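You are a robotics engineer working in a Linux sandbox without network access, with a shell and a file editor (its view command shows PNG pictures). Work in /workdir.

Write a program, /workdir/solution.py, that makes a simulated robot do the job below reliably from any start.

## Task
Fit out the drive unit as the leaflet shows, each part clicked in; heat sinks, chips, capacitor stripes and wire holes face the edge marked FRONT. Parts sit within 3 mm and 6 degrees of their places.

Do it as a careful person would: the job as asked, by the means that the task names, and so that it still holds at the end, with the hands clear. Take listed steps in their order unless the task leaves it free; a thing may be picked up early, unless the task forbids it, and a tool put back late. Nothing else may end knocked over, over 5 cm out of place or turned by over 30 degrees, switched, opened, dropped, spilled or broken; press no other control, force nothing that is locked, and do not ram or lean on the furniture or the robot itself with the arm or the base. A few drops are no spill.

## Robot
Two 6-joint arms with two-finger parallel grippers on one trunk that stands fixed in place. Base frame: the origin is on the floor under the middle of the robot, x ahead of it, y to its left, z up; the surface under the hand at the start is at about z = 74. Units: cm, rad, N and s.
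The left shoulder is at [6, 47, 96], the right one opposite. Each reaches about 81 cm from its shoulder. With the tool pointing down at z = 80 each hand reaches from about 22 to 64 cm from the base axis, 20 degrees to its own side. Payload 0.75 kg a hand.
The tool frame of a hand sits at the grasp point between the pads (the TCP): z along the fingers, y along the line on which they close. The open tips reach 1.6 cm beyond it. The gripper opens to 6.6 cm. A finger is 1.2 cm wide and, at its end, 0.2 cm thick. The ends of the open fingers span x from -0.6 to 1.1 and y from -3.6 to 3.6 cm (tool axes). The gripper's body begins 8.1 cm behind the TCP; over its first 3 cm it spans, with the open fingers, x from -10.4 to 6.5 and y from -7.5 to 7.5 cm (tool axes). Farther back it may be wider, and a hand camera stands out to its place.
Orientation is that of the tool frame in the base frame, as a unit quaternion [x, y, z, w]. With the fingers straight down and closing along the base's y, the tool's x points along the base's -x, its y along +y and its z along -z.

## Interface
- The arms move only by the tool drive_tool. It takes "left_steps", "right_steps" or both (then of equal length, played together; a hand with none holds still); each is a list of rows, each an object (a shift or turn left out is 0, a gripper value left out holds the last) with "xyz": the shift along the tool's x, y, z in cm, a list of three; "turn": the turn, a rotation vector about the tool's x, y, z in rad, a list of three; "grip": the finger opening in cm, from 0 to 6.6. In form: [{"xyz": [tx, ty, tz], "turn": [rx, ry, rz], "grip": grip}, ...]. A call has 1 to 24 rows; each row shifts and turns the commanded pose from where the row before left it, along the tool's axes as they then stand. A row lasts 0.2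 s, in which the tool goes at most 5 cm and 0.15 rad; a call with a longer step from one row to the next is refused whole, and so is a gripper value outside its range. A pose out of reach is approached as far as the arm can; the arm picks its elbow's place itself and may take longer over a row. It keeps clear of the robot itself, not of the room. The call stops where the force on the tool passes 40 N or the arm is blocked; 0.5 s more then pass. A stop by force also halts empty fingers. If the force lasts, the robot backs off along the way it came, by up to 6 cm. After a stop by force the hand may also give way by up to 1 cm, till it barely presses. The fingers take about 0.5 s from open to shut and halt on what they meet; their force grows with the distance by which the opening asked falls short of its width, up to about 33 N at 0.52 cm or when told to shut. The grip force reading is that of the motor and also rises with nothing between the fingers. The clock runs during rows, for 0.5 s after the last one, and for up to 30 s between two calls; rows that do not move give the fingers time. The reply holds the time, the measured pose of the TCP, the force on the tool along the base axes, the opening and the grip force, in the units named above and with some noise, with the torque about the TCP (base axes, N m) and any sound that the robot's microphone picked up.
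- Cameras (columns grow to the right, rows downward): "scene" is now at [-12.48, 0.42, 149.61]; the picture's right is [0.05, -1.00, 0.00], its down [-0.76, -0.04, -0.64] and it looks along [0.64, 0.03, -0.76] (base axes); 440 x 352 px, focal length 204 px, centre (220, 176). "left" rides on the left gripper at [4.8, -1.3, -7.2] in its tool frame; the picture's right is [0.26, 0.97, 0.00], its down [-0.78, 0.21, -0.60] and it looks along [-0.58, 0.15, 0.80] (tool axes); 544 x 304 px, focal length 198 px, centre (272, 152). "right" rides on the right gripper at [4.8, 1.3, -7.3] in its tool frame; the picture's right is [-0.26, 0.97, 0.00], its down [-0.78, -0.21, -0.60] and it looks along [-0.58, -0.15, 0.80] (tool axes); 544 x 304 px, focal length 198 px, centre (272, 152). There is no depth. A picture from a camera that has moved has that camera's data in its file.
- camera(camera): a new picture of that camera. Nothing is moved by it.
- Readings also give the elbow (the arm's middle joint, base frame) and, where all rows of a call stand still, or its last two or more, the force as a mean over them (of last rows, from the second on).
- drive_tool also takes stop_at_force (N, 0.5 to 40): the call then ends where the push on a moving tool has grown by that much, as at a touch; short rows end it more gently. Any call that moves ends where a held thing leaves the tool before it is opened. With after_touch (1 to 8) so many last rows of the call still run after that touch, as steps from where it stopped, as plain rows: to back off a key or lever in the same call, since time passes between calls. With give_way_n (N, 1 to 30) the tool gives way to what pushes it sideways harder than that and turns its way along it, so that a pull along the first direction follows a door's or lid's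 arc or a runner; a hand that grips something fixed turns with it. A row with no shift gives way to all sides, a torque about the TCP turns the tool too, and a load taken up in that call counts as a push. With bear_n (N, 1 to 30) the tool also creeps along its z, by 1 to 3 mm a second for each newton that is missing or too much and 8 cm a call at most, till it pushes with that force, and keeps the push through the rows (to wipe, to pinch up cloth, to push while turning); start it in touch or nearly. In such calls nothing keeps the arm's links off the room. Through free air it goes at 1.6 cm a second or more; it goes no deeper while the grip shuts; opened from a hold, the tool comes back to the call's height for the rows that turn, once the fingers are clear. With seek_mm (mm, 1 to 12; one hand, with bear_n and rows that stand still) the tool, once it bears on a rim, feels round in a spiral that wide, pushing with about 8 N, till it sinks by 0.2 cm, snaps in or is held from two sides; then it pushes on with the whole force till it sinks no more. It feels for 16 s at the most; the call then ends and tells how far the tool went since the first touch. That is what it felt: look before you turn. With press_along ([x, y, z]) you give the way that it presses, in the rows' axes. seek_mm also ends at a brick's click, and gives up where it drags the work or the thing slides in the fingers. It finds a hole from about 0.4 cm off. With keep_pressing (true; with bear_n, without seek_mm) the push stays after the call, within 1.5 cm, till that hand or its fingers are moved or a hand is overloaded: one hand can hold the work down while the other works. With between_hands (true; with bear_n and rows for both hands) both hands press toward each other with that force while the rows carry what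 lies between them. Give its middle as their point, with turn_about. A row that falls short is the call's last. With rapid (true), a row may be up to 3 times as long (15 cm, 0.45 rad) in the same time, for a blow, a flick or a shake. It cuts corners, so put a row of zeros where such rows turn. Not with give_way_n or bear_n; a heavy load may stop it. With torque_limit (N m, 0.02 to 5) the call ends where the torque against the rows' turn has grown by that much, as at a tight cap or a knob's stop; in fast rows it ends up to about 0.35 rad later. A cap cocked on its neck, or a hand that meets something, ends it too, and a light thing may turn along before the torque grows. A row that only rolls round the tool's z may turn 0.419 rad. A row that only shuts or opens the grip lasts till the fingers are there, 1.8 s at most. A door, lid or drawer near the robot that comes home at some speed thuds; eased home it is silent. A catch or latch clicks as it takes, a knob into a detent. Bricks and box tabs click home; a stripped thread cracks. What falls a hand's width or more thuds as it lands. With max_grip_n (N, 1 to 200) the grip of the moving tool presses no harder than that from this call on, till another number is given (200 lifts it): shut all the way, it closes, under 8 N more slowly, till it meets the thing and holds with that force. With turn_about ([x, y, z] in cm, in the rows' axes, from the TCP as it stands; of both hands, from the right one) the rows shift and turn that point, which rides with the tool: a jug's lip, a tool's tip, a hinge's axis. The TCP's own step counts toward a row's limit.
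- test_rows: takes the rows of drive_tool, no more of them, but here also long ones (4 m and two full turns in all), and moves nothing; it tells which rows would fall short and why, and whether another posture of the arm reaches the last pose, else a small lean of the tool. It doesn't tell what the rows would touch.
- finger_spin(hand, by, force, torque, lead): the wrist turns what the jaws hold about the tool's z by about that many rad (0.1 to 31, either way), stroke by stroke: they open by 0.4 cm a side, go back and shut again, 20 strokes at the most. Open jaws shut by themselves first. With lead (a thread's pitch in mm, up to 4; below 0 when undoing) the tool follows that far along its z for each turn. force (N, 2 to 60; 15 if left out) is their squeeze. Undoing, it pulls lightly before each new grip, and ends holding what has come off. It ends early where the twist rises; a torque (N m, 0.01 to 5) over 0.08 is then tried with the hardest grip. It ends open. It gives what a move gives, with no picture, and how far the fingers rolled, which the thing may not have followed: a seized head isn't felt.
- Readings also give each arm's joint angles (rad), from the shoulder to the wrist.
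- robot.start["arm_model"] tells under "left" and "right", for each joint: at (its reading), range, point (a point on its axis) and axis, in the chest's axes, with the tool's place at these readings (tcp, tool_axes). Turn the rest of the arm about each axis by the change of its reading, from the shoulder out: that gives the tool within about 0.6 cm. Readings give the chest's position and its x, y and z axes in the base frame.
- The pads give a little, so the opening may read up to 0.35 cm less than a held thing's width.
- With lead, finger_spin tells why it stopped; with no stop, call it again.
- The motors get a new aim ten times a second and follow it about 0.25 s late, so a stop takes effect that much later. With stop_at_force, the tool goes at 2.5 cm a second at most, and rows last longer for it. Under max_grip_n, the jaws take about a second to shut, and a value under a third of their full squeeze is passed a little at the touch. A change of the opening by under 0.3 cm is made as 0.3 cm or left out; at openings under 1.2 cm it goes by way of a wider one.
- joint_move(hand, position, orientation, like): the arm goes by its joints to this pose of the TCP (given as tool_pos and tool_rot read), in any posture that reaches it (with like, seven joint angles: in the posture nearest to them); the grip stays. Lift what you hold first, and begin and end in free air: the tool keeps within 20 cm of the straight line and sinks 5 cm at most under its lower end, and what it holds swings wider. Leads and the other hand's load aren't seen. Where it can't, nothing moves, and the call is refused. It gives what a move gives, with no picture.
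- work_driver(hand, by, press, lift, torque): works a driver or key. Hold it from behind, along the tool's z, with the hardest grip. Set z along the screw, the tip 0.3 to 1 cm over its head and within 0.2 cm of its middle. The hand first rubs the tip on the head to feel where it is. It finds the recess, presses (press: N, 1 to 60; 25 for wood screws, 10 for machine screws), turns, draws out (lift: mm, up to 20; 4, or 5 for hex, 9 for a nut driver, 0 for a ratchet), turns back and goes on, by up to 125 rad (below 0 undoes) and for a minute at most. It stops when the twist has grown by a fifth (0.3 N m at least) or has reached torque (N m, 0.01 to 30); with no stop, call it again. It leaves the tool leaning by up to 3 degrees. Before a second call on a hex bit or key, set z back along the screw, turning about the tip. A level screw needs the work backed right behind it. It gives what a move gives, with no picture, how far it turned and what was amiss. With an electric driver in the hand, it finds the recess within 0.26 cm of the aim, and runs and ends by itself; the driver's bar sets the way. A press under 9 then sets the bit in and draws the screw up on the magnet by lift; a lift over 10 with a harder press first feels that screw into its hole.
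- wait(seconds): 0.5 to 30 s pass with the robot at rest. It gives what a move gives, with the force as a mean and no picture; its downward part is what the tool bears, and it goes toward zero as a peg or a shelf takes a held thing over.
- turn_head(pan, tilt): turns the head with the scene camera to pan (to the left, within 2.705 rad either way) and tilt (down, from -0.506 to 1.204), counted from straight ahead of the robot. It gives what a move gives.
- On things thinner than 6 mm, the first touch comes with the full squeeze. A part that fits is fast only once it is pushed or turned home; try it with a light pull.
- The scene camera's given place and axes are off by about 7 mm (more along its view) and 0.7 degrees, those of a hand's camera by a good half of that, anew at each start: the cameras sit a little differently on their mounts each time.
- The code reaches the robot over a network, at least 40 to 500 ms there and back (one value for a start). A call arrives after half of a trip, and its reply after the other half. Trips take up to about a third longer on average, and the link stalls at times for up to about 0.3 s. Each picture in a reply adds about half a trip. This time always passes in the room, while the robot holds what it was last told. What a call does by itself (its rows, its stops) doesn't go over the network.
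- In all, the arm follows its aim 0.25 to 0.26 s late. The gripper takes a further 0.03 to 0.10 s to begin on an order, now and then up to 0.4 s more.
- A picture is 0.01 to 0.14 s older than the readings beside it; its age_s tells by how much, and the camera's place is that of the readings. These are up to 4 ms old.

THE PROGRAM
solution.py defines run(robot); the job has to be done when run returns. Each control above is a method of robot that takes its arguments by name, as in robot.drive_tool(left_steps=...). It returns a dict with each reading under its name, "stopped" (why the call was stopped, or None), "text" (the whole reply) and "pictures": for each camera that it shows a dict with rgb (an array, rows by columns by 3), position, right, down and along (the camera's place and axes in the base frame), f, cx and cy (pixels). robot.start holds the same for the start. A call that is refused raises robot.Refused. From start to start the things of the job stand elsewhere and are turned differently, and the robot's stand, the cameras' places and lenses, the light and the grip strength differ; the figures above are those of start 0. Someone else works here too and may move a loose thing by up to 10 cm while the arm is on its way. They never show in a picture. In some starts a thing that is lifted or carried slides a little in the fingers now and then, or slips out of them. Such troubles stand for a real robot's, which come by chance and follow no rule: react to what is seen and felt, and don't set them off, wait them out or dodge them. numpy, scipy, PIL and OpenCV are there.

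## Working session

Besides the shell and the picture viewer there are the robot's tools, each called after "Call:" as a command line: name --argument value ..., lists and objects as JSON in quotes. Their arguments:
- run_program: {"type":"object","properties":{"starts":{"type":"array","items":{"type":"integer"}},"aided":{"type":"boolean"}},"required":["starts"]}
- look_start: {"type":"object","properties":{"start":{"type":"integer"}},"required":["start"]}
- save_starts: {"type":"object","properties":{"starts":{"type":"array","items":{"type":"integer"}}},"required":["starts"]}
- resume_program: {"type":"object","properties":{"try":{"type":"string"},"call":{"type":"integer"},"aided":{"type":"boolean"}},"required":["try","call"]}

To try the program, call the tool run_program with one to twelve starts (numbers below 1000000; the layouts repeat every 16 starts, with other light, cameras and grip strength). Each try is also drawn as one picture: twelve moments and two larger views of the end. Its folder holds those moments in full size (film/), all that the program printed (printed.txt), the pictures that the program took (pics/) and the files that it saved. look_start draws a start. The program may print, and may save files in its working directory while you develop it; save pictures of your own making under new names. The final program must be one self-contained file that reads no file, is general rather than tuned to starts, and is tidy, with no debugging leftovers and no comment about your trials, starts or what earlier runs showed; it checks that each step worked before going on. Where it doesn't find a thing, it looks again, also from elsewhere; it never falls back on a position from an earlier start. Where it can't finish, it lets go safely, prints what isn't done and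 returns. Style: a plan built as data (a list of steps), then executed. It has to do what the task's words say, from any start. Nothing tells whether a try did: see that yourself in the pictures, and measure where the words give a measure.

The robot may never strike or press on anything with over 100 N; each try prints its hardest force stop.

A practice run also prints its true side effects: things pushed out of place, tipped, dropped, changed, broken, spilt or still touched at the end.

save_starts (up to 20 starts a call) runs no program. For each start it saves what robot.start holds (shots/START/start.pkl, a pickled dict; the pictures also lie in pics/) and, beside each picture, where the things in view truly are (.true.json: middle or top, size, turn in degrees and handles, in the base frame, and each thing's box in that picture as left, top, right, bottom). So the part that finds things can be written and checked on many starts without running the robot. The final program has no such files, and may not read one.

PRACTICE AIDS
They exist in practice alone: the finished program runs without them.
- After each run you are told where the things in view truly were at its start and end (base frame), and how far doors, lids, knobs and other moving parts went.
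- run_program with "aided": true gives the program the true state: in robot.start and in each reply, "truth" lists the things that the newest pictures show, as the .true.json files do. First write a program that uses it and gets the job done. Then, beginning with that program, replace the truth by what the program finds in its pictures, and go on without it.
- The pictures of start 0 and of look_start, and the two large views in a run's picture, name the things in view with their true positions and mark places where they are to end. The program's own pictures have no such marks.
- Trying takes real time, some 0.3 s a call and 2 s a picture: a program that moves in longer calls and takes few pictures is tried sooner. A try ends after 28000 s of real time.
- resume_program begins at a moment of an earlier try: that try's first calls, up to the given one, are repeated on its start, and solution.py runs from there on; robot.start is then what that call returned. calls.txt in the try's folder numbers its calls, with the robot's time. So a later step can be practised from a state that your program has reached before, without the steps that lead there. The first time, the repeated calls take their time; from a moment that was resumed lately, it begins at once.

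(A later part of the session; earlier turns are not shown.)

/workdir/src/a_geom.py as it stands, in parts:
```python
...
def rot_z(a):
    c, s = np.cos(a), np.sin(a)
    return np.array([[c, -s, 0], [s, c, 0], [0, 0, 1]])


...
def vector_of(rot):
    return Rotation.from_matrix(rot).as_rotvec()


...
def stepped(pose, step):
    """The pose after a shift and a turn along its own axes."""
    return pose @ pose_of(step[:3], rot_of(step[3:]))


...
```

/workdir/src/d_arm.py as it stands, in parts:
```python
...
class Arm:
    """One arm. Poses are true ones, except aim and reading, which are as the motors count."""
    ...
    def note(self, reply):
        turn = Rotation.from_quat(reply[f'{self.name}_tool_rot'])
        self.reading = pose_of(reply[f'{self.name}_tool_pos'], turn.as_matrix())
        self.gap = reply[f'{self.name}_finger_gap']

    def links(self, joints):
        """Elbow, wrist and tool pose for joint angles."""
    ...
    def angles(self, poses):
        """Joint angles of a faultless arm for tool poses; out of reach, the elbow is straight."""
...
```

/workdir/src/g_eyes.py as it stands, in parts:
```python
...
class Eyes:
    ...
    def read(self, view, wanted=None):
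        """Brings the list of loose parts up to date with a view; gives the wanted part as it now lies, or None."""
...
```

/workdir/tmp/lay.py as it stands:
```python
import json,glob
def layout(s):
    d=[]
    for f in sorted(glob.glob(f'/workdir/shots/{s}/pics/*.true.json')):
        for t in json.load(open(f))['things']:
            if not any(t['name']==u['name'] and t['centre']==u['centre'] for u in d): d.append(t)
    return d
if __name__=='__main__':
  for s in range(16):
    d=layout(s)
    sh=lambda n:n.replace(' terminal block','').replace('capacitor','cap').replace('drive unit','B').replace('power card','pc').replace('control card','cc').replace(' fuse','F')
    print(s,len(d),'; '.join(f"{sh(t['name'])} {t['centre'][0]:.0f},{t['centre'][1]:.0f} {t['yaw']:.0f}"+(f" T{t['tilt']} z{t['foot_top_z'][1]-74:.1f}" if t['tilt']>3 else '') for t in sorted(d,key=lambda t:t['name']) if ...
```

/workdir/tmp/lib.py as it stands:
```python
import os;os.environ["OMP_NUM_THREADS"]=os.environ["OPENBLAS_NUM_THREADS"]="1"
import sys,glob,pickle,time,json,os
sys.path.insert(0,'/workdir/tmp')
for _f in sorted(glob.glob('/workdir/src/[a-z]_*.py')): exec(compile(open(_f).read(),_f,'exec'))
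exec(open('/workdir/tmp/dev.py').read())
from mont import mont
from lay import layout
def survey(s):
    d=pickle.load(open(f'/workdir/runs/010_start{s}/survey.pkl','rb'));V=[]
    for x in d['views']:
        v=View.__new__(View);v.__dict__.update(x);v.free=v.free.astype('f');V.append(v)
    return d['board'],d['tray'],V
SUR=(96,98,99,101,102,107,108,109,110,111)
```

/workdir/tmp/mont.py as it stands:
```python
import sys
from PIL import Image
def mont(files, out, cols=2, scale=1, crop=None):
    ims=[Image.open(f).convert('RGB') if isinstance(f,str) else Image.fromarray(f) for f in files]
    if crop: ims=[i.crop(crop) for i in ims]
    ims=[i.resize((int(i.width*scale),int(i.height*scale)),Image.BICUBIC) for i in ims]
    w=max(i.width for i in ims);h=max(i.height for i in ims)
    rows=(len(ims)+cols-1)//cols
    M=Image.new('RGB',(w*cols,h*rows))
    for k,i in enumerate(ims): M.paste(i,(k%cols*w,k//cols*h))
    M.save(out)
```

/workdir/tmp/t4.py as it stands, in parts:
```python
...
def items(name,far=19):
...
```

```bash
cd /workdir
cat > tmp/a1.py <<'E'
exec(open('/workdir/tmp/lib.py').read())
def load(p):
    f=open(p,'rb');o=[]
    while True:
        try:o.append(pickle.load(f))
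        except EOFError:return o
R=load(sys.argv[1]);st=R[0][2]
print({k:v for k,v in R[3][2].items() if k not in('text','pictures','truth')})
print(st['arm_model']['left'])
A={n:Arm(n,st) for n in('left','right')}
np.set_printoptions(precision=1,suppress=True,linewidth=220,floatmode='fixed')
for i,(name,k,r) in enumerate(R[:66]):
    if name!='drive_tool':continue
    n='left' if 'left_steps' in k else 'right';a=A[n]
    q0=a.angles(a.reading);c0=a.angles(a.aim)
    for row in k[n+'_steps']:a.aim=stepped(a.aim,np.r_[row['xyz'],row['turn']])
    a.note(r);q=a.angles(a.reading);c=a.angles(a.aim)
    J=np.array([np.r_[(a.links(q+d)[2][:3,3]-a.links(q)[2][:3,3])/100,vector_of(a.links(q+d)[2][:3,:3]@a.links(q)[2][:3,:3].T)] for d in 1e-5*np.eye(6)])/1e-5
    tau=-J@np.r_[r[n+'_contact_force'],r[n+'_moment']]
    print(i,n[0],len(k[n+'_steps']),'dcmd',(c-c0)*1e3,'dq',(q-q0)*1e3,'lag',(c-q)*1e3,'tau/kp',tau/np.array([43,265,227,78,37,10.4])*1e3)
E
python3 tmp/a1.py runs/011_start1/rec.pkl
```

```text
{'stopped': None, 'taken': ''}
{'at': [0.76707, 0.37577, 0.0, 1.3912, -0.00122, 1.38893, 0.7655], 'range': [[-3.05433, 3.05433], [-1.81514, 1.22173], [0.0, 0.0], [0.03491, 3.10669], [-3.05433, 3.05433], [-1.8326, 2.19911], [-3.05433, 3.05433]], 'point': [[6.0, 47.0, -4.81], [6.0, 47.0, 0.0], [6.0, 47.0, 0.0], [17.91, 35.52, 25.72], [32.04, 21.9, 21.82], [39.1, 15.09, 19.87], [39.0, 15.21, 9.4]], 'axis': [[0.0, 0.0, -1.0], [0.694, 0.72, 0.0], [0.0, 0.0, 0.0], [0.694, 0.72, 0.0], [-0.7061, 0.6807, 0.1949], [0.6942, 0.7198, 0.0013], [0.0094, -0.0108, 0.9999]], 'slides': [False, False, False, False, False, False, False], 'tcp': [38.92, 15.31, -0.1], 'tool_axes': [[-1.0, 0.001, 0.0086], [0.0011, 0.9999, 0.0108], [-0.0086, 0.0108, -0.9999]]}
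1 l 11 dcmd [ 730.4 -616.9  745.0   -1.7 -140.8  728.7] dq [ 730.0 -603.5  743.9  -10.7 -137.4  733.3] lag [  0.4 -13.4   1.1   9.0  -3.4  -4.6] tau/kp [ 3.4 -0.7  8.4  1.1 32.0 -0.8]
2 r 11 dcmd [-854.2 -459.3  676.0    0.4 -226.7 -852.3] dq [-859.7 -447.5  676.1   13.4 -226.9 -862.0] lag [  5.5 -11.8  -0.1 -13.1   0.3   9.7] tau/kp [-0.4  0.5 11.8  0.5 38.8 -0.4]
5 l 15 dcmd [ -893.0   891.3 -1061.4     0.0    -4.5    37.0] dq [ -891.9   866.2 -1051.5    10.4    -6.8    29.2] lag [-0.7 11.7 -8.8 -1.4 -1.0  3.2] tau/kp [  1.9  -4.6 -14.8   1.4 -62.1   4.0]
7 l 11 dcmd [    0.0    71.1    66.4    -0.0    37.0 -1221.7] dq [   -1.8    76.5    49.1     3.0    41.8 -1216.0] lag [ 1.0  6.3  8.5 -4.4 -5.7 -2.6] tau/kp [ -8.0   0.3  -6.0  -1.4 -30.3   0.1]
9 l 20 dcmd [  -0.0 -150.0  259.9    0.0 -371.7 2443.5] dq [   0.7 -114.8  260.9   -1.1 -368.4 2438.4] lag [  0.3 -28.9   7.5  -3.3  -9.1   2.5] tau/kp [ 0.0 -0.2 11.1 -0.1 46.6  0.5]
11 l 18 dcmd [  889.3  -822.1   740.1     6.5   332.4 -1278.7] dq [  892.7  -836.8   742.2   -11.5   319.6 -1262.2] lag [ -3.0 -14.2   5.5  14.7   3.8 -14.0] tau/kp [ 1.9  1.3  9.5  1.1 36.1  0.9]
14 r 14 dcmd [  820.2   891.3 -1061.4     0.0    -4.5   -37.0] dq [  824.7   866.7 -1050.8   -10.3    -0.4   -29.0] lag [  1.0  12.8 -10.7  -2.8  -3.8   1.7] tau/kp [  2.5  -5.2 -16.9   0.5 -76.0   1.6]
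16 r 11 dcmd [   -0.0    71.1    66.4    -0.0    37.0 -1221.7] dq [    0.9    72.8    46.2    -0.3    29.9 -1217.4] lag [ 0.2 11.1  9.5 -2.5  3.3 -2.6] tau/kp [ 0.5  4.5  5.0  0.5 14.7 -2.7]
18 r 20 dcmd [   0.0 -150.0  259.9    0.0 -371.7 2443.5] dq [  -0.4 -106.3  261.2   -0.3 -362.7 2437.1] lag [  0.6 -32.6   8.2  -2.1  -5.7   3.7] tau/kp [ 3.1 -1.9 11.7 -0.1 53.5 -2.7]
20 r 14 dcmd [ -816.4  -809.0   736.5   -30.2   378.0 -1187.0] dq [ -813.7  -822.0   734.5   -12.6   369.7 -1181.8] lag [ -2.1 -19.6  10.2 -19.7   2.6  -1.5] tau/kp [ 5.2  0.3 10.9  0.7 48.1 -6.7]
22 l 6 dcmd [-260.8  -71.9  514.8    0.9 -442.6 -314.2] dq [-249.7  -87.6  514.1    2.9 -427.8 -298.7] lag [-14.1   1.5   6.2  12.7 -11.1 -29.4] tau/kp [ 0.7  0.3  7.7 -0.6 26.9 -1.9]
24 l 12 dcmd [ -302.8   755.2 -1040.2    -2.4   284.6  1048.5] dq [ -315.6   741.4 -1025.7     6.9   275.9  1012.1] lag [-1.3 15.3 -8.3  3.4 -2.3  7.0] tau/kp [ -6.1  -2.2  -9.5  -0.6 -36.2   3.9]
26 l 5 dcmd [ 130.7  213.7 -289.7    0.8 -185.8    0.4] dq [ 125.4  214.7 -286.7   -1.0 -182.2   11.4] lag [  4.0  14.2 -11.3   5.3  -5.9  -4.0] tau/kp [  4.1  -2.4 -11.4  -0.3 -49.0  -2.7]
28 l 5 dcmd [ -39.6  208.7 -389.8   -0.7  181.4  349.7] dq [ -32.0  211.8 -391.4   -1.0  173.8  345.2] lag [-3.6 11.1 -9.6  5.5  1.8  0.4] tau/kp [ -8.1  -6.4 -14.7  -1.0 -60.8   1.3]
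30 l 4 dcmd [ -92.3   40.3 -112.1   -0.6  333.6   -0.3] dq [ -92.5   44.7 -122.1    2.9  336.6   -0.7] lag [-3.4  6.7  0.4  2.0 -1.3  0.8] tau/kp [ -5.7  -4.9 -13.7  -0.6 -66.6   3.0]
32 l 6 dcmd [-209.7 -310.7  576.2    0.5 -265.8 -350.0] dq [-210.1 -277.3  568.7    5.1 -258.0 -343.1] lag [ -3.0 -26.6   7.9  -2.6  -9.1  -6.1] tau/kp [ 3.9  0.8 11.2  1.3 46.7 -0.2]
34 r 18 dcmd [1132.0  806.1 -696.5    0.3 -108.9 -387.8] dq [1128.0  772.0 -678.1  -26.1 -101.3 -383.2] lag [ 1.9 14.5 -8.1  6.8 -5.0 -6.2] tau/kp [  0.7  -0.6  -9.0  -0.6 -43.6   0.9]
36 r 6 dcmd [-222.3 -311.4  522.7    0.3 -211.3    0.3] dq [-215.7 -278.4  512.4    4.6 -218.6   -1.4] lag [ -4.7 -18.5   2.2   2.5   2.3  -4.5] tau/kp [ 0.9 -0.2 11.6 -0.2 43.2 -3.2]
38 r 7 dcmd [-340.4  399.6 -681.6   -0.6  281.3  349.0] dq [-345.3  365.7 -661.7    9.6  271.3  337.7] lag [  0.2  15.4 -17.6  -7.8  12.2   6.8] tau/kp [  5.4  -5.2 -16.3  -0.0 -60.3  -1.2]
40 r 6 dcmd [-123.9  190.3 -354.3   -0.5  163.4  348.7] dq [-121.5  193.1 -356.2   -0.6  167.6  347.3] lag [ -2.3  12.6 -15.8  -7.7   8.1   8.3] tau/kp [-11.5  -6.1 -18.1  -1.7 -82.2   2.2]
42 r 10 dcmd [  28.8 -764.9 1293.2    1.3 -527.1 -696.5] dq [  22.2 -729.7 1265.1    5.0 -516.4 -692.2] lag [  4.3 -22.6  12.4 -11.4  -2.6   4.0] tau/kp [-2.9  0.2 12.5 -0.6 43.7 -1.8]
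44 r 3 dcmd [  79.1 -138.8  178.6    0.1  -39.8    0.2] dq [  79.7 -152.0  184.3    1.8  -35.8   -4.3] lag [  3.7  -9.4   6.6 -13.0  -6.6   8.6] tau/kp [ 3.9  0.8 12.6  1.9 41.8 -1.0]
46 r 11 dcmd [-568.0  491.9 -726.9   -1.2  233.7  696.0] dq [-562.1  478.2 -711.4    2.2  224.3  690.2] lag [ -2.2   4.4  -8.9 -16.4   2.8  14.3] tau/kp [ -7.1  -4.4 -15.1  -0.9 -47.5   3.4]
48 r 7 dcmd [  14.8 -672.9  464.6    0.3  208.7 -310.0] dq [   1.1 -651.2  453.1    0.6  201.6 -306.8] lag [ 11.6 -17.2   2.7 -16.8   9.8  11.2] tau/kp [-0.6  1.3 12.4 -0.9 50.2 -1.0]
49 l 5 dcmd [ 174.6   71.7 -114.2   46.2   65.4  184.4] dq [168.7  34.5 -97.4  38.3  51.8 178.0] lag [ 3.0 10.6 -8.9  5.3  4.4  0.3] tau/kp [ -1.3  -3.5 -13.1   1.5 -49.7   3.6]
51 l 6 dcmd [-10.5  73.2 -13.5  26.5 -34.8   5.6] dq [ -7.1  73.4 -16.9  26.1 -26.6   0.6] lag [-0.4 10.4 -5.5  5.7 -3.8  5.3] tau/kp [-20.7  -1.8 -10.3  -1.6 -47.8   7.4]
52 l 6 dcmd [  2.2  40.2  35.5   2.2 -63.8   2.2] dq [ -0.6  36.9  26.9   4.5 -64.2   4.5] lag [ 2.3 13.8  3.1  3.4 -3.4  3.0] tau/kp [6.6 4.7 4.9 0.9 6.8 2.7]
53 l 2 dcmd [  4.6   3.3 -17.4  -6.3   0.4  -6.3] dq [ 1.2  5.6 -7.2 -0.5 -2.3 -1.4] lag [ 5.6 11.5 -7.1 -2.5 -0.7 -2.0] tau/kp [  0.3  -2.1 -11.1  -0.2 -49.5  -3.4]
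54 l 2 dcmd [  1.5 -29.5  15.8  -1.9   6.3  -0.9] dq [ 3.2  0.2  2.0 -1.3  5.9 -1.8] lag [  4.0 -18.2   6.8  -3.0  -0.2  -1.1] tau/kp [13.8  2.0 10.9  0.9 49.0 -2.8]
55 l 2 dcmd [-5.7 -5.0  0.8 -0.5 -7.2  0.9] dq [-0.5 -0.6  3.0 -2.4 -4.1  0.4] lag [ -1.2 -22.6   4.6  -1.2  -3.3  -0.6] tau/kp [ 2.3  0.4 11.0 -1.5 48.4 -4.8]
56 l 2 dcmd [ -1.2  -1.9 -15.1   5.8   0.9   0.5] dq [ -1.5   0.2 -11.1   1.0   2.8  -1.5] lag [ -0.9 -24.6   0.6   3.6  -5.1   1.4] tau/kp [-5.5 -5.9 -5.4 -0.3 -5.3 -2.8]
57 l 1 dcmd [0.0 0.0 0.0 0.0 0.0 0.0] dq [-0.9 -2.2  3.1 -0.4 -4.8 -0.9] lag [ -0.0 -22.4  -2.5   4.0  -0.4   2.3] tau/kp [ 1.6  4.3 12.0 -0.8 40.1 -0.8]
58 l 7 dcmd [  0.0 -89.6 -50.0  -3.6 142.4  12.5] dq [ -0.2 -80.3 -47.6  -0.2 141.3   8.9] lag [  0.2 -31.6  -4.9   0.6   0.7   5.8] tau/kp [-3.7 -8.6 -4.6 -0.8  8.6 -1.3]
60 l 20 dcmd [ -351.3     2.8   -42.0   -79.4    36.9 -1940.6] dq [ -350.6   -35.8   -55.1   -71.7    53.9 -1932.8] lag [ -0.6   6.9   8.2  -7.0 -16.3  -2.0] tau/kp [-13.7  -2.1  -9.0  -3.8 -41.8  -4.8]
62 l 8 dcmd [-23.8  56.7  54.3  -4.1 -93.6 -32.6] dq [ -23.5   53.4   54.4   -3.5 -101.3  -28.4] lag [-0.8 10.3  8.0 -7.7 -8.6 -6.1] tau/kp [-0.3  3.1  3.1 -1.3  2.8 -1.8]
64 l 4 dcmd [ 11.3   9.8  15.4 -16.6 -33.2  14.5] dq [  5.8  12.6  11.6 -12.1 -31.6   2.6] lag [  4.6   7.5  11.9 -12.1 -10.3   5.8] tau/kp [ 1.3  5.1  3.7 -0.3 -0.8  0.2]
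65 l 2 dcmd [0.0 0.0 0.0 0.0 0.0 0.0] dq [-15.8  38.2 -29.5  17.3  12.0 -20.5] lag [ 20.5 -30.8  41.4 -29.4 -22.2  26.3] tau/kp [-8.3 20.7 11.9 -4.6 -9.1 -6.4]
```

```bash
cd /workdir && cat >> tmp/lib.py <<'E'
def load(p):
    f=open(p if p.endswith('.pkl') else f'/workdir/runs/{p}/rec.pkl','rb');o=[]
    while True:
        try:o.append(pickle.load(f))
        except (EOFError,pickle.UnpicklingError):return o
def jac(a,q):
    return np.array([np.r_[(a.links(q+d)[2][:3,3]-a.links(q)[2][:3,3]),vector_of(a.links(q+d)[2][:3,:3]@a.links(q)[2][:3,:3].T)] for d in 1e-5*np.eye(6)]).T/1e-5
E
cat > tmp/a1.py <<'E'
exec(open('/workdir/tmp/lib.py').read())
R=load(sys.argv[1]);st=R[0][2]
print({k:v for k,v in R[1][2].items() if k not in('text','pictures','truth')})
A={n:Arm(n,st) for n in('left','right')}
np.set_printoptions(precision=1,suppress=True,linewidth=220,floatmode='fixed')
for i,(name,k,r) in enumerate(R[:int(sys.argv[2])]):
    if name!='drive_tool':continue
    n='left' if 'left_steps' in k else 'right';a=A[n]
    q0=a.angles(a.reading);c0=a.angles(a.aim)
    for row in k[n+'_steps']:a.aim=stepped(a.aim,np.r_[row['xyz'],row['turn']])
    a.note(r)
    if r['stopped']:a.aim=a.reading
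    q=a.angles(a.reading);c=a.angles(a.aim)
    J=jac(a,q);lag=np.linalg.solve(J[:3,:3],a.aim[:3,3]-a.reading[:3,3]);e=vector_of(a.aim[:3,:3]@a.reading[:3,:3].T)-J[3:,:3]@lag
    F=rot_z(-q[0])@r[n+'_contact_force']
    print(i,n[0],len(k[n+'_steps']),'dq',(q-q0)*1e3,'lag',lag*1e3,'ori',rot_z(-q[0])@e*1e3,'F',F,'tau',-J[:3,:3].T@r[n+'_contact_force']/100,'q',q[1].round(2),q[2].round(2))
E
python3 tmp/a1.py 011_start1 66;python3 tmp/a1.py 009_start7 72 | tail -42
```

```text
{'stopped': None, 'time': 2.8, 'left_tool_pos': [32.97, 45.82, 96.67], 'left_tool_rot': [0.001, 1.0, -0.004, -0.008], 'left_contact_force': [6.8, -0.8, 0.2], 'left_moment': [0.03, 0.18, -0.01], 'left_finger_gap': 6.61, 'left_grip_force': 0.1, 'left_joint angles': [0.037, -0.229, 0.0, 2.136, 0.009, 1.25, 0.031], 'left_elbow': [5.0, 46.99, 126.61], 'right_tool_pos': [32.35, -14.4, 100.79], 'right_tool_rot': [-0.001, 1.0, -0.004, -0.003], 'right_contact_force': [0.5, 1.2, 1.1], 'right_moment': [-0.12, 0.14, 0.02], 'right_finger_gap': 6.61, 'right_grip_force': 0.0, 'right_joint angles': [0.89, 0.216, 0.0, 1.463, 0.0, 1.471, 0.888], 'right_elbow': [13.7, -37.51, 124.0], "left joints allow a turn about the tool's z of": [2.967, -2.967], 'chest position': [-0.0, 0.0, 96.0], 'chest axes': [[1.0, 0.0, 0.0], [0.0, 1.0, 0.0], [0.0, 0.0, 1.0]], 'head pan, tilt': [0.038, 1.014]}
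1 l 11 dq [ 730.0 -603.5  743.9  -10.7 -137.4  733.3] lag [  6.7 -11.2  -1.0] ori [ 8.6 -3.5 -4.7] F [ 6.8 -0.5  0.2] tau [0.1 0.0 2.1] q -0.03 1.94
2 r 11 dq [-859.7 -447.5  676.1   13.4 -226.9 -862.0] lag [ -3.7 -12.0   0.2] ori [-12.4   0.2   3.7] F [8.3 0.1 1.5] tau [-0.0  0.3  2.9] q -0.03 1.94
5 l 15 dq [ -891.9   866.2 -1051.5    10.4    -6.8    29.2] lag [-1.2 12.1 -9.6] ori [-0.8 -0.6 -2.5] F [-12.3  -0.2  -1.7] tau [ 0.1 -1.4 -3.5] q 0.83 0.89
7 l 11 dq [   -1.8    76.5    49.1     3.0    41.8 -1216.0] lag [-0.5  8.9  3.7] ori [-4.2 -3.5  5.4] F [-6.4  0.6  1.0] tau [-0.3 -0.1 -1.5] q 0.91 0.94
9 l 20 dq [   0.7 -114.8  260.9   -1.1 -368.4 2438.4] lag [ -0.7 -26.3   1.6] ori [-2.4 -5.8 -0.1] F [10.2 -0.0 -1.7] tau [0.0 0.1 2.7] q 0.79 1.2
11 l 18 dq [  892.7  -836.8   742.2   -11.5   319.6 -1262.2] lag [  7.2 -16.8   8.0] ori [13.8  3.8 -0.9] F [ 5.9 -0.4  0.9] tau [0.1 0.2 2.0] q -0.04 1.94
14 r 14 dq [  824.7   866.7 -1050.8   -10.3    -0.4   -29.0] lag [  0.1  14.6 -13.9] ori [-2.5 -2.3 -0.3] F [-13.6  -0.2  -1.4] tau [ 0.1 -1.3 -3.8] q 0.83 0.89
16 r 11 dq [    0.9    72.8    46.2    -0.3    29.9 -1217.4] lag [-0.7  9.3 12.8] ori [-2.4  1.9  4.2] F [1.7 0.0 1.6] tau [-0.0  1.0  0.9] q 0.9 0.94
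18 r 20 dq [  -0.4 -106.3  261.2   -0.3 -362.7 2437.1] lag [ -0.1 -31.2   4.9] ori [-1.0 -3.9 -2.2] F [11.8 -0.2 -2.9] tau [ 0.1 -0.3  2.8] q 0.8 1.2
20 r 14 dq [ -813.7  -822.0   734.5   -12.6   369.7 -1181.8] lag [-16.3 -21.4  11.8] ori [-18.5   2.8  22.1] F [ 7.9 -0.6 -0.3] tau [ 0.2 -0.1  2.3] q -0.02 1.93
22 l 6 dq [-249.7  -87.6  514.1    2.9 -427.8 -298.7] lag [-4.0 10.9 -1.7] ori [  8.9 -12.7  10.5] F [ 5.8 -0.1 -2.0] tau [0.0 0.2 1.9] q -0.13 2.46
24 l 12 dq [ -315.6   741.4 -1025.7     6.9   275.9  1012.1] lag [ 0.1 16.3 -9.8] ori [ 3.1 -1.7 -9.8] F [-6.2  0.5  0.1] tau [-0.2 -0.5 -2.0] q 0.61 1.43
26 l 5 dq [ 125.4  214.7 -286.7   -1.0 -182.2   11.4] lag [  5.5  16.2 -15.5] ori [ 3.8 -3.6  0.3] F [-8.6 -0.3  0.8] tau [ 0.2 -0.4 -2.4] q 0.83 1.14
28 l 5 dq [ -32.0  211.8 -391.4   -1.0  173.8  345.2] lag [-2.0 10.3 -7.9] ori [ 5.5  0.9 -3.2] F [-12.3   0.6  -1.0] tau [-0.3 -1.9 -3.5] q 1.04 0.75
30 l 4 dq [ -92.5   44.7 -122.1    2.9  336.6   -0.7] lag [-2.7  7.4 -0.9] ori [ 2.0 -0.7 -1.8] F [-13.2   0.4  -0.3] tau [-0.2 -1.5 -3.3] q 1.08 0.63
32 l 6 dq [-210.1 -277.3  568.7    5.1 -258.0 -343.1] lag [ -3.9 -23.0   1.4] ori [-2.4 -6.3  8.1] F [ 9.5 -0.3 -1.4] tau [0.2 0.4 2.7] q 0.81 1.2
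34 r 18 dq [1128.0  772.0 -678.1  -26.1 -101.3 -383.2] lag [  4.6  16.7 -11.7] ori [ 6.5 -3.4  0.8] F [-6.9  0.0  1.6] tau [ 0.0  0.1 -1.8] q 0.75 1.25
36 r 6 dq [-215.7 -278.4  512.4    4.6 -218.6   -1.4] lag [ -3.6 -19.6   3.9] ori [2.1 1.8 1.9] F [ 8.7 -0.1 -2.4] tau [-0.0  0.1  2.8] q 0.47 1.77
38 r 7 dq [-345.3  365.7 -661.7    9.6  271.3  337.7] lag [-2.8  9.8 -7.8] ori [-7.6  7.8 -1.3] F [-12.1  -0.3  -0.6] tau [ 0.2 -1.5 -3.9] q 0.84 1.11
40 r 6 dq [-121.5  193.1 -356.2   -0.6  167.6  347.3] lag [-5.1  8.3 -7.9] ori [-7.9  4.3 -4.1] F [-16.1   1.0  -0.2] tau [-0.5 -1.8 -4.3] q 1.03 0.75
42 r 10 dq [  22.2 -729.7 1265.1    5.0 -516.4 -692.2] lag [ -1.6 -21.2  10.6] ori [-8.5 -2.4  9.5] F [ 8.7  0.4 -2.5] tau [-0.1  0.2  3.0] q 0.3 2.01
44 r 3 dq [  79.7 -152.0  184.3    1.8  -35.8   -4.3] lag [-4.0 -5.7  2.3] ori [-9.6 -6.2  8.4] F [ 8.4 -0.7 -2.1] tau [0.2 0.4 3.0] q 0.15 2.2
46 r 11 dq [-562.1  478.2 -711.4    2.2  224.3  690.2] lag [-9.0  3.1 -7.1] ori [-14.7   1.9   0.8] F [-9.7  0.7 -0.7] tau [-0.3 -1.3 -3.6] q 0.63 1.49
48 r 7 dq [   1.1 -651.2  453.1    0.6  201.6 -306.8] lag [ -0.7 -24.2   9.0] ori [-16.4  10.2   6.5] F [8.1 0.1 0.5] tau [-0.0  0.1  2.6] q -0.03 1.94
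49 l 5 dq [168.7  34.5 -97.4  38.3  51.8 178.0] lag [ 5.0  8.6 -5.4] ori [ 5.0  3.0 -4.0] F [-10.2  -0.1  -0.1] tau [-0.0 -1.1 -3.2] q 0.84 1.1
51 l 6 dq [ -7.1  73.4 -16.9  26.1 -26.6   0.6] lag [ 1.6 12.0 -8.7] ori [ 4.9 -1.9 -9.9] F [-7.9  1.4  1.5] tau [-0.8 -0.3 -2.2] q 0.91 1.08
52 l 6 dq [ -0.6  36.9  26.9   4.5 -64.2   4.5] lag [ 3.4 15.0  0.6] ori [ 2.7 -1.9 -5.9] F [ 2.2 -0.6  2.1] tau [0.3 1.4 1.3] q 0.95 1.11
53 l 2 dq [ 1.2  5.6 -7.2 -0.5 -2.3 -1.4] lag [ 4.7 11.8 -7.4] ori [-2.2 -0.7  4.0] F [-8.5 -0.2  1.9] tau [-0.0 -0.4 -2.4] q 0.96 1.1
54 l 2 dq [ 3.2  0.2  2.0 -1.3  5.9 -1.8] lag [  2.9 -18.1   6.9] ori [-2.6 -0.4  3.6] F [ 8.3 -0.9 -1.9] tau [0.6 0.4 2.3] q 0.96 1.11
55 l 2 dq [-0.5 -0.6  3.0 -2.4 -4.1  0.4] lag [ -1.7 -21.5   2.5] ori [-1.2 -2.3  1.5] F [ 9.8  0.1 -2.6] tau [0.1 0.3 2.7] q 0.96 1.11
56 l 2 dq [ -1.5   0.2 -11.1   1.0   2.8  -1.5] lag [  0.3 -23.0  -2.9] ori [ 3.0 -3.2 -4.6] F [-2.0  0.5 -2.8] tau [-0.3 -1.8 -1.4] q 0.96 1.1
57 l 1 dq [-0.9 -2.2  3.1 -0.4 -4.8 -0.9] lag [  1.4 -22.7  -2.2] ori [ 3.5 -0.1 -5.5] F [8.9 0.1 0.0] tau [0.1 1.4 3.0] q 0.95 1.1
58 l 7 dq [ -0.2 -80.3 -47.6  -0.2 141.3   8.9] lag [  0.4 -32.9  -3.1] ori [ 0.5  0.4 -6.2] F [ 0.3  0.4 -5.0] tau [-0.2 -2.5 -1.3] q 0.87 1.05
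60 l 20 dq [ -350.6   -35.8   -55.1   -71.7    53.9 -1932.8] lag [-3.2 14.5 -5.4] ori [ -6.8 -10.3   6.6] F [-6.9  1.2  0.2] tau [-0.6 -0.4 -1.9] q 0.84 1.0
62 l 8 dq [ -23.5   53.4   54.4   -3.5 -101.3  -28.4] lag [-3.6 13.9  1.2] ori [-7.0 -5.4 11.8] F [1.4 0.1 1.6] tau [-0.0  1.0  0.9] q 0.89 1.05
64 l 4 dq [  5.8  12.6  11.6 -12.1 -31.6   2.6] lag [ 0.3 11.7  3.7] ori [-11.1  -6.5   3.5] F [ 0.8 -0.1  2.8] tau [0.1 1.5 1.0] q 0.9 1.06
65 l 2 dq [-15.8  38.2 -29.5  17.3  12.0 -20.5] lag [  9.9 -21.3  23.6] ori [-27.2 -14.5  -3.7] F [-0.2  0.8 11.1] tau [-0.4  5.7  2.9] q 0.94 1.03
19 l 13 dq [-125.5  598.6 -308.5   -2.9 -291.3 1434.5] lag [ 1.5 16.2 -9.6] ori [ 7.2 -2.0 -7.1] F [-6.4 -0.3  0.6] tau [ 0.2 -0.4 -2.2] q 0.49 1.7
21 l 6 dq [  -9.3   92.7   44.1   32.3 -183.1  -15.5] lag [ 2.8 18.2  3.6] ori [ 7.9 -5.0 -2.3] F [1.6 0.3 3.0] tau [-0.1  1.4  1.3] q 0.58 1.75
22 l 4 dq [ -1.6  23.9  21.3  -0.0 -37.0  -4.4] lag [ 6.3 19.6  3.6] ori [ 9.0 -2.2 -2.5] F [2.9 1.2 3.5] tau [-0.5  1.9  2.0] q 0.61 1.77
23 l 1 dq [ 2.1  4.3  0.5 -0.7 -0.3 -0.1] lag [ 7.9 15.7  4.1] ori [10.7  0.6 -3.5] F [-0.7  0.1  1.3] tau [-0.1  0.4 -0.0] q 0.61 1.77
24 l 1 dq [1.6 0.6 0.8 1.0 0.5 0.8] lag [ 7.6 11.3  3.7] ori [11.6  3.1 -2.7] F [-1.8 -0.3  1.7] tau [ 0.1  0.4 -0.4] q 0.61 1.77
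25 l 1 dq [ 1.7  0.2 -0.8 -1.9  7.6  0.2] lag [ 6.3  9.1 -0.6] ori [14.1  0.1 -3.6] F [-3.8 -0.0  0.8] tau [ 0.0 -0.3 -1.4] q 0.61 1.77
26 l 1 dq [ -3.9  -0.5  -0.3  14.1   1.2 -14.4] lag [ 4.3  7.6 -5.4] ori [ 7.6 -3.7 -4.0] F [-3.7  0.0  1.1] tau [ 0.0 -0.2 -1.3] q 0.61 1.77
27 l 1 dq [-0.1  1.4 -2.8 -9.2 -2.6  6.7] lag [ 5.5  3.9 -5.7] ori [ 7.1 -5.8 -7.4] F [-3.7  0.3 -0.4] tau [-0.1 -0.8 -1.6] q 0.61 1.77
28 l 1 dq [-0.7 -0.8  0.6  1.6 -2.4  1.0] lag [ 5.7  3.9 -4.9] ori [ 5.9 -4.0 -4.8] F [-1.9  0.2  0.2] tau [-0.1 -0.2 -0.8] q 0.61 1.77
29 l 7 dq [  -1.2 -130.6  -44.9   -6.2  197.1    2.0] lag [  7.5 -21.4  -5.1] ori [  7.3  -0.4 -11.3] F [-1.4 -0.3 -5.1] tau [ 0.1 -2.1 -1.8] q 0.48 1.72
31 l 12 dq [-533.3  341.3 -661.0  -24.8  334.4 -537.2] lag [-3.1 11.7 -7.4] ori [-8.4  2.3  3.2] F [-11.2   0.8  -2.3] tau [-0.3 -2.1 -3.9] q 0.82 1.06
33 l 6 dq [ -3.4  41.7  26.8  -3.0 -76.8   0.1] lag [-1.5 14.0  2.9] ori [ -3.6 -10.1   3.4] F [1.7 0.2 3.0] tau [-0.1  1.7  1.4] q 0.87 1.09
35 l 3 dq [  0.2  10.3  26.3  -4.6 -28.8   4.5] lag [ 0.5 11.7  1.0] ori [-5.5 -0.9  3.6] F [-3.9 -0.4  1.5] tau [ 0.3  0.3 -0.8] q 0.88 1.12
36 l 1 dq [ 2.1  3.6 -5.8  0.6 14.4 -1.6] lag [ 0.3 11.1 -5.6] ori [-7.4 -1.1  3.6] F [-10.1  -1.0   0.0] tau [ 0.7 -1.3 -3.3] q 0.88 1.11
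37 l 1 dq [  1.8   2.9 -10.8  -6.0   5.3   3.7] lag [ 0.6  9.9 -5.3] ori [-3.8 -4.5  3.1] F [-4.1  0.0  1.4] tau [ 0.1  0.2 -0.9] q 0.88 1.1
39 l 2 dq [  1.0   1.4  -0.7  -0.9 -10.8   1.9] lag [-0.3 13.7  0.1] ori [-3.4 -3.6  3.5] F [-3.5  0.9  1.7] tau [-0.4  0.4 -0.6] q 0.88 1.1
40 l 2 dq [-0.2 11.1 -1.2  1.0 -3.7 -0.1] lag [-0.5 11.1 -0.0] ori [-4.4 -7.1  3.9] F [-2.5  0.7  1.1] tau [-0.3  0.2 -0.5] q 0.89 1.1
41 l 2 dq [-0.5  1.3  0.4 -0.1 -1.8 -0.4] lag [ 0.0 18.9 -3.1] ori [ -4.4 -11.9   3.4] F [-4.0  0.7  5.1] tau [-0.3  2.1  0.1] q 0.9 1.1
42 l 2 dq [-0.2  2.0  3.9 -0.2 -5.9  0.3] lag [ 0.3 24.4 -6.5] ori [ -4.4 -14.0   3.2] F [-3.7  0.7  9.5] tau [-0.3  4.4  1.4] q 0.9 1.1
43 l 2 dq [-0.5  2.2  3.5  0.0 -7.8  0.0] lag [ 0.7 29.0 -8.2] ori [ -4.8 -14.9   2.7] F [-4.3  0.3 11.8] tau [-0.1  5.5  1.9] q 0.9 1.1
44 l 2 dq [ 0.6  4.0  3.9 -0.1 -9.9 -0.0] lag [-0.1 31.1 -8.9] ori [ -5.0 -14.4   1.9] F [-4.9  0.1 12.1] tau [0.0 5.6 1.7] q 0.9 1.11
45 l 2 dq [-0.4  3.3 -0.3 -0.1 -3.0 -0.1] lag [  0.3  36.7 -10.6] ori [ -5.0 -18.2   1.6] F [-8.0  0.7 19.0] tau [-0.2  8.7  2.6] q 0.91 1.11
46 l 2 dq [ 0.2  0.8 -1.2  0.0  0.4  0.2] lag [  0.1  46.0 -14.0] ori [ -5.0 -24.1   1.7] F [-9.8  1.4 24.6] tau [-0.6 11.3  3.5] q 0.91 1.11
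47 l 2 dq [ 0.2 -0.7  1.8  0.2 -3.0  0.3] lag [ -0.2  55.5 -17.7] ori [ -5.3 -28.0   2.0] F [-13.8   0.4  27.4] tau [ 0.0 12.2  3.0] q 0.91 1.11
48 l 2 dq [ 0.7 -2.2  5.1 -1.8 -7.0  1.9] lag [ -0.4  65.0 -21.6] ori [ -4.0 -29.3   1.9] F [-16.6   0.6  31.7] tau [-0.0 14.0  3.3] q 0.91 1.11
49 l 2 dq [ 0.4 -0.2  0.5  0.2 -2.2  0.4] lag [ -0.9  74.3 -24.6] ori [ -4.3 -33.6   2.4] F [-22.7   0.8  32.5] tau [-0.0 13.6  1.5] q 0.9 1.11
50 l 2 dq [-0.9  0.6  3.1  0.6 -9.7 -0.6] lag [ -0.4  79.8 -24.6] ori [ -5.3 -33.2   1.6] F [-19.1   1.3  32.8] tau [-0.4 14.3  2.8] q 0.91 1.12
51 l 2 dq [-0.8 -1.1  4.4 -2.0 -5.7 -0.9] lag [ 0.0 -0.0  0.0] ori [0.0 0.0 0.0] F [-5.7 -0.3  1.9] tau [ 0.3  0.2 -1.3] q 0.9 1.12
52 l 2 dq [0.0 0.0 0.0 0.0 0.0 0.0] lag [ 0.0 -0.0  0.0] ori [0.0 0.0 0.0] F [-0.1 -0.3  3.4] tau [0.2 1.7 0.9] q 0.9 1.12
54 l 1 dq [-0.2 -0.2  0.4 -0.0 -0.2 -0.1] lag [ 0.2  0.1 -0.2] ori [ 0.0  0.1 -0.2] F [0.3 0.0 3.2] tau [-0.0  1.7  1.0] q 0.9 1.12
55 l 1 dq [ 0.1 -0.5  1.0  0.5 -4.5  0.0] lag [-0.1 -1.2  2.2] ori [-0.6  2.9 -0.0] F [ 1.4 -0.4  0.4] tau [0.2 0.4 0.6] q 0.9 1.12
56 l 6 dq [  3.1 -60.4 -43.6   2.6 131.9  -4.9] lag [  2.5 -33.1  -0.7] ori [1.7 9.9 1.4] F [-1.1 -0.2 -3.9] tau [ 0.1 -2.1 -1.4] q 0.84 1.08
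58 l 7 dq [ 388.0 -239.1  483.6   -1.3 -239.7  416.3] lag [  3.8 -20.4   5.9] ori [12.4  1.1 -4.4] F [ 8.6  0.2 -2.6] tau [-0.2 -0.1  2.5] q 0.6 1.56
60 l 5 dq [  -3.6   36.3   35.6   38.0 -139.4  -20.7] lag [ 1.2 10.5 11.0] ori [12.9 -0.4  0.8] F [2.0 0.0 3.0] tau [-0.0  1.6  1.5] q 0.64 1.6
61 l 5 dq [ -3.5  52.5  12.4   0.8 -32.5  -3.5] lag [ 2.2 11.3  7.7] ori [13.0  4.0  2.7] F [-0.4 -0.8  2.7] tau [0.4 1.1 0.5] q 0.69 1.61
62 l 1 dq [-1.7  0.8 -0.3  3.5  0.9 -4.1] lag [ 2.7 10.8  7.4] ori [10.6  3.4  2.2] F [-0.5  1.6  5.0] tau [-0.7  2.1  1.0] q 0.69 1.61
63 l 7 dq [   0.6 -104.9  -35.8   -0.6  185.2   -5.1] lag [  1.1 -27.9   0.3] ori [ 8.5  4.2 -6.1] F [-1.5  0.2 -4.7] tau [-0.1 -2.1 -1.7] q 0.59 1.58
65 l 14 dq [-461.4  447.5 -913.8   -7.9  428.8 -484.6] lag [ 0.6 14.1 -6.4] ori [-3.3  1.4  4.8] F [-8.0  0.1  0.8] tau [ 0.1 -0.2 -1.7] q 1.04 0.66
67 l 6 dq [ 12.4  69.5  -9.6 -28.3 -39.5  37.6] lag [-0.3  6.4  0.4] ori [-1.7 -1.9  2.0] F [-15.3   0.5  -1.0] tau [-0.0 -2.4 -4.2] q 1.11 0.65
69 l 2 dq [ 0.1  3.7  2.8  1.9 -6.2  0.3] lag [-1.9  7.4  4.4] ori [ 0.1 -0.4 -1.2] F [-10.3   0.8  -0.3] tau [-0.3 -1.4 -2.7] q 1.11 0.65
70 l 1 dq [-0.4  2.7 -3.6  1.6  3.3  1.9] lag [-3.6  7.5  8.6] ori [ 0.4 -0.3 -1.4] F [-1.4  0.9  0.6] tau [-0.5  0.2 -0.2] q 1.11 0.65
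71 l 1 dq [-2.0  0.9  6.3  1.1 -2.9  1.1] lag [-3.8  5.2  9.2] ori [-0.5  1.4 -0.1] F [5.0 0.8 2.7] tau [-0.5  2.2  2.1] q 1.11 0.66
```

```bash
cd /workdir && ls runs/011_start1/dbg | tr '\n' ' ' | cut -c1-1500; cat tmp/mont.py; grep -n -B12 -A2 'pressed' runs/011_start1/log.txt | grep -E '^[0-9]+.(40[0-9]|41[01]|65[0-6]) ' | cut -c1-250
```

```text
0023_read.jpg 0025_read.jpg 0027_read.jpg 0029_read.jpg 0031_read.jpg 0033_read.jpg 0035_read.jpg 0037_read.jpg 0039_read.jpg 0041_read.jpg 0043_read.jpg 0045_read.jpg 0047_read.jpg 0050_read.jpg 0059_hold.jpg 0061_hold.jpg 0063_hold.jpg 0068_hold.jpg 0071_hold.jpg 0080_hold.jpg 0083_hold.jpg 0092_hold.jpg 0098_hold.jpg 0107_hold.jpg 0110_offer.jpg 0112_offer.jpg 0120_hold.jpg 0125_hold.jpg 0127_offer.jpg 0133_offer.jpg 0143_hold.jpg 0145_hold.jpg 0149_hold.jpg 0155_hold.jpg 0157_hold.jpg 0165_hold.jpg 0167_hold.jpg 0177_hold.jpg 0181_hold.jpg 0191_hold.jpg 0194_hold.jpg 0200_hold.jpg 0203_offer.jpg 0206_offer.jpg 0212_hold.jpg 0214_offer.jpg 0216_offer.jpg 0221_hold.jpg 0223_offer.jpg 0225_offer.jpg 0233_hold.jpg 0235_hold.jpg 0237_offer.jpg 0241_hold.jpg 0243_offer.jpg 0247_hold.jpg 0249_offer.jpg 0253_hold.jpg 0255_offer.jpg 0257_offer.jpg 0265_hold.jpg 0268_hold.jpg 0270_hold.jpg 0276_hold.jpg 0278_hold.jpg 0286_hold.jpg 0291_hold.jpg 0302_hold.jpg 0304_hold.jpg 0312_hold.jpg 0316_hold.jpg 0323_hold.jpg 0329_hold.jpg 0340_hold.jpg 0342_hold.jpg 0348_hold.jpg 0350_hold.jpg 0355_hold.jpg 0358_hold.jpg 0366_hold.jpg 0370_hold.jpg 0380_hold.jpg 0385_read.jpg 0387_read.jpg 0389_read.jpg 0392_read.jpg 0401_hold.jpg 0403_hold.jpg 0405_hold.jpg 0414_hold.jpg 0417_hold.jpg 0426_hold.jpg 0431_hold.jpg 0442_hold.jpg 0448_hold.jpg 0458_hold.jpg 0463_read.jpg 0465_read.jpg 0467_read.jpg 0469_read.jpg 0477_hold.jpg 0480_hold.jpg 0485_read.jpg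 0488_read.jpg 0497_hold.jpg 0499_hold.jpg 0
import sys
from PIL import Image
def mont(files, out, cols=2, scale=1, crop=None):
    ims=[Image.open(f).convert('RGB') if isinstance(f,str) else Image.fromarray(f) for f in files]
    if crop: ims=[i.crop(crop) for i in ims]
    ims=[i.resize((int(i.width*scale),int(i.height*scale)),Image.BICUBIC) for i in ims]
    w=max(i.width for i in ims);h=max(i.height for i in ims)
    rows=(len(ims)+cols-1)//cols
    M=Image.new('RGB',(w*cols,h*rows))
    for k,i in enumerate(ims): M.paste(i,(k%cols*w,k//cols*h))
    M.save(out)
505-403 885   board 0.79 90.47 [-0.6  -0.44  0.06  0.11  0.13  2.85]
506-403 885   settle [-0.4   0.29 -3.15] [-0.35 -0.27 -2.23]
507-404 888   settle [ 0.01  0.07 -0.15] [ 0.14 -0.   -0.15]
508-405 888   hold 2.34 firm 0.79 1742 [-0.03 -0.01  0.04  0.02 -0.07 -0.03] loose 0.8 1767 [-0.06 -0.02  0.06  0.02  0.05 -0.74]
509-405 888   board 0.74 102.05 [-0.57 -0.44 -0.03  0.67 -0.45  2.81]
510-405 888   settle [ 0.04  0.09 -1.24] [ 0.11  0.07 -0.17]
511-406 889   settle [0.15 0.22 0.22] [-0.25 -0.56  0.17]
512-407 890   settle [-0.14 -0.21 -0.14] [0.04 0.39 0.17]
513-408 892   settle [0.09 0.03 0.31] [-0.01  0.02 -0.22]
514-409 892   settle [ 0.08 -0.    0.08] [-0.04 -0.13  0.14]
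515-410 893   over [-0.05 -0.    1.17  0.07  0.22  0.15]
516-411 912    << ['the right tool went since the first touch: [0.09, -0.01, -0.05]']
517:411 912   pressed [ 0.68  0.61  0.77  2.   -1.54 -0.68] [-13.6, -13.2, 9.9] 2.34
845-650 1417   hold 2.59 firm 0.37 225 [ 0.   -0.    0.02 -0.02  0.04  0.05] loose 0.39 423 [-0.08 -0.09  0.12 -2.8   2.54  1.83]
846-650 1417   SLID
847-650 1417   board 0.6 14.88 [-0.13 -0.01 -0.22 -0.05 -0.54 -0.08]
848-650 1417   settle [-0.24 -0.19 -1.3 ] [-3.62 -2.08  1.38]
849-651 1419   settle [-0.1   0.05 -0.25] [ 0.03 -0.22 -0.2 ]
850-652 1420   settle [-0.13 -0.01 -0.24] [ 0.12 -0.22 -0.06]
851-653 1421   settle [-0.12 -0.02 -0.21] [-0.13 -0.37  0.11]
852-654 1422   settle [-0.15 -0.07 -0.23] [-0.08 -0.22 -0.22]
853-655 1423   over [-0.14 -0.03  1.26 -0.23  0.25 -0.04]
854-656 1439    << ['the right tool went since the first touch: [-0.43, 0.17, -0.21]']
855:656 1439   pressed [ 0.22 -0.26  1.07 -0.47  0.38  0.54] [3.2, 0.2, 7.9] 2.59
```

View /workdir/runs/011_start1/dbg/0063_hold.jpg

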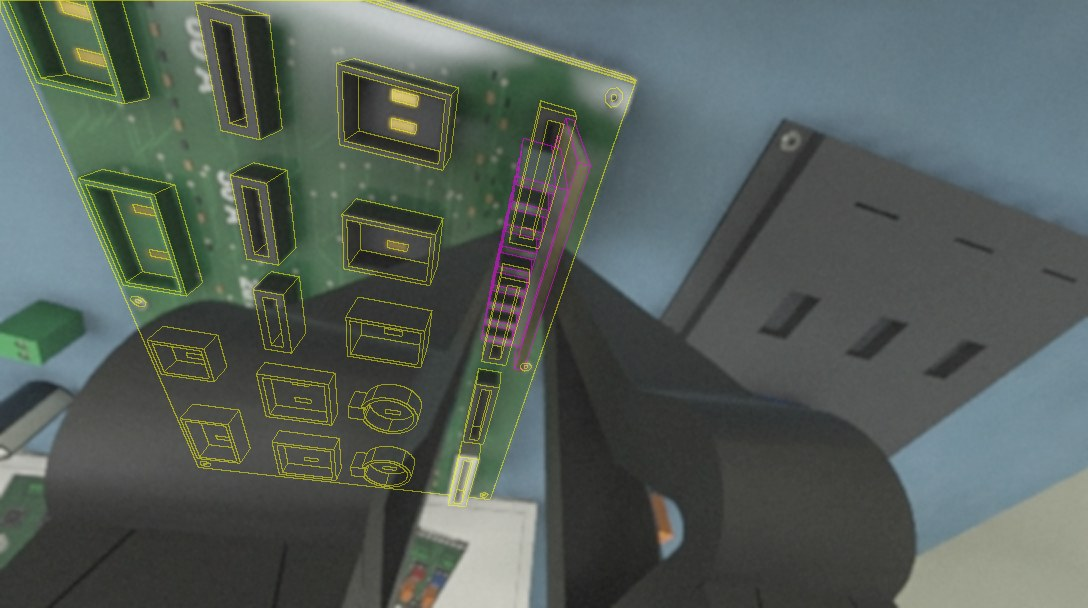

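```bash
cd /workdir && cat > tmp/a2.py <<'E'
exec(open('/workdir/tmp/lib.py').read())
R=load('011_start1')
ims=[]
for n in (59,61,63,68):
    ims.append(cv2.resize(R[n][2]['pictures']['left']['rgb'][40:200,220:320],None,fx=4,fy=4,interpolation=cv2.INTER_CUBIC))
    ims.append(cv2.resize(cv2.imread(f'runs/011_start1/dbg/{n:04d}_hold.jpg')[80:400,440:640,::-1],None,fx=2,fy=2,interpolation=cv2.INTER_CUBIC))
    print(n,[t for t in R[n][2]['truth'] if t['centre'][2]>78.5])
mont(ims,'tmp/o.png',4)
E
python3 tmp/a2.py
```

```text
59 [{'name': 'power card', 'centre': [47.4, 18.1, 82.5], 'size': [5.4, 1.2, 5.2], 'yaw': -90.0, 'tilt': 1, 'foot_top_z': [79.9, 85.1]}]
61 [{'name': 'power card', 'centre': [33.9, 4.0, 85.8], 'size': [5.4, 1.2, 5.2], 'yaw': 2.0, 'tilt': 4, 'foot_top_z': [83.1, 88.6]}]
63 [{'name': 'power card', 'centre': [32.7, 3.4, 81.5], 'size': [5.4, 1.2, 5.2], 'yaw': 2.0, 'tilt': 4, 'foot_top_z': [78.8, 84.3]}]
68 [{'name': 'power card', 'centre': [32.8, 2.6, 84.8], 'size': [5.4, 1.2, 5.2], 'yaw': 2.0, 'tilt': 14, 'foot_top_z': [81.6, 88.0]}]
```

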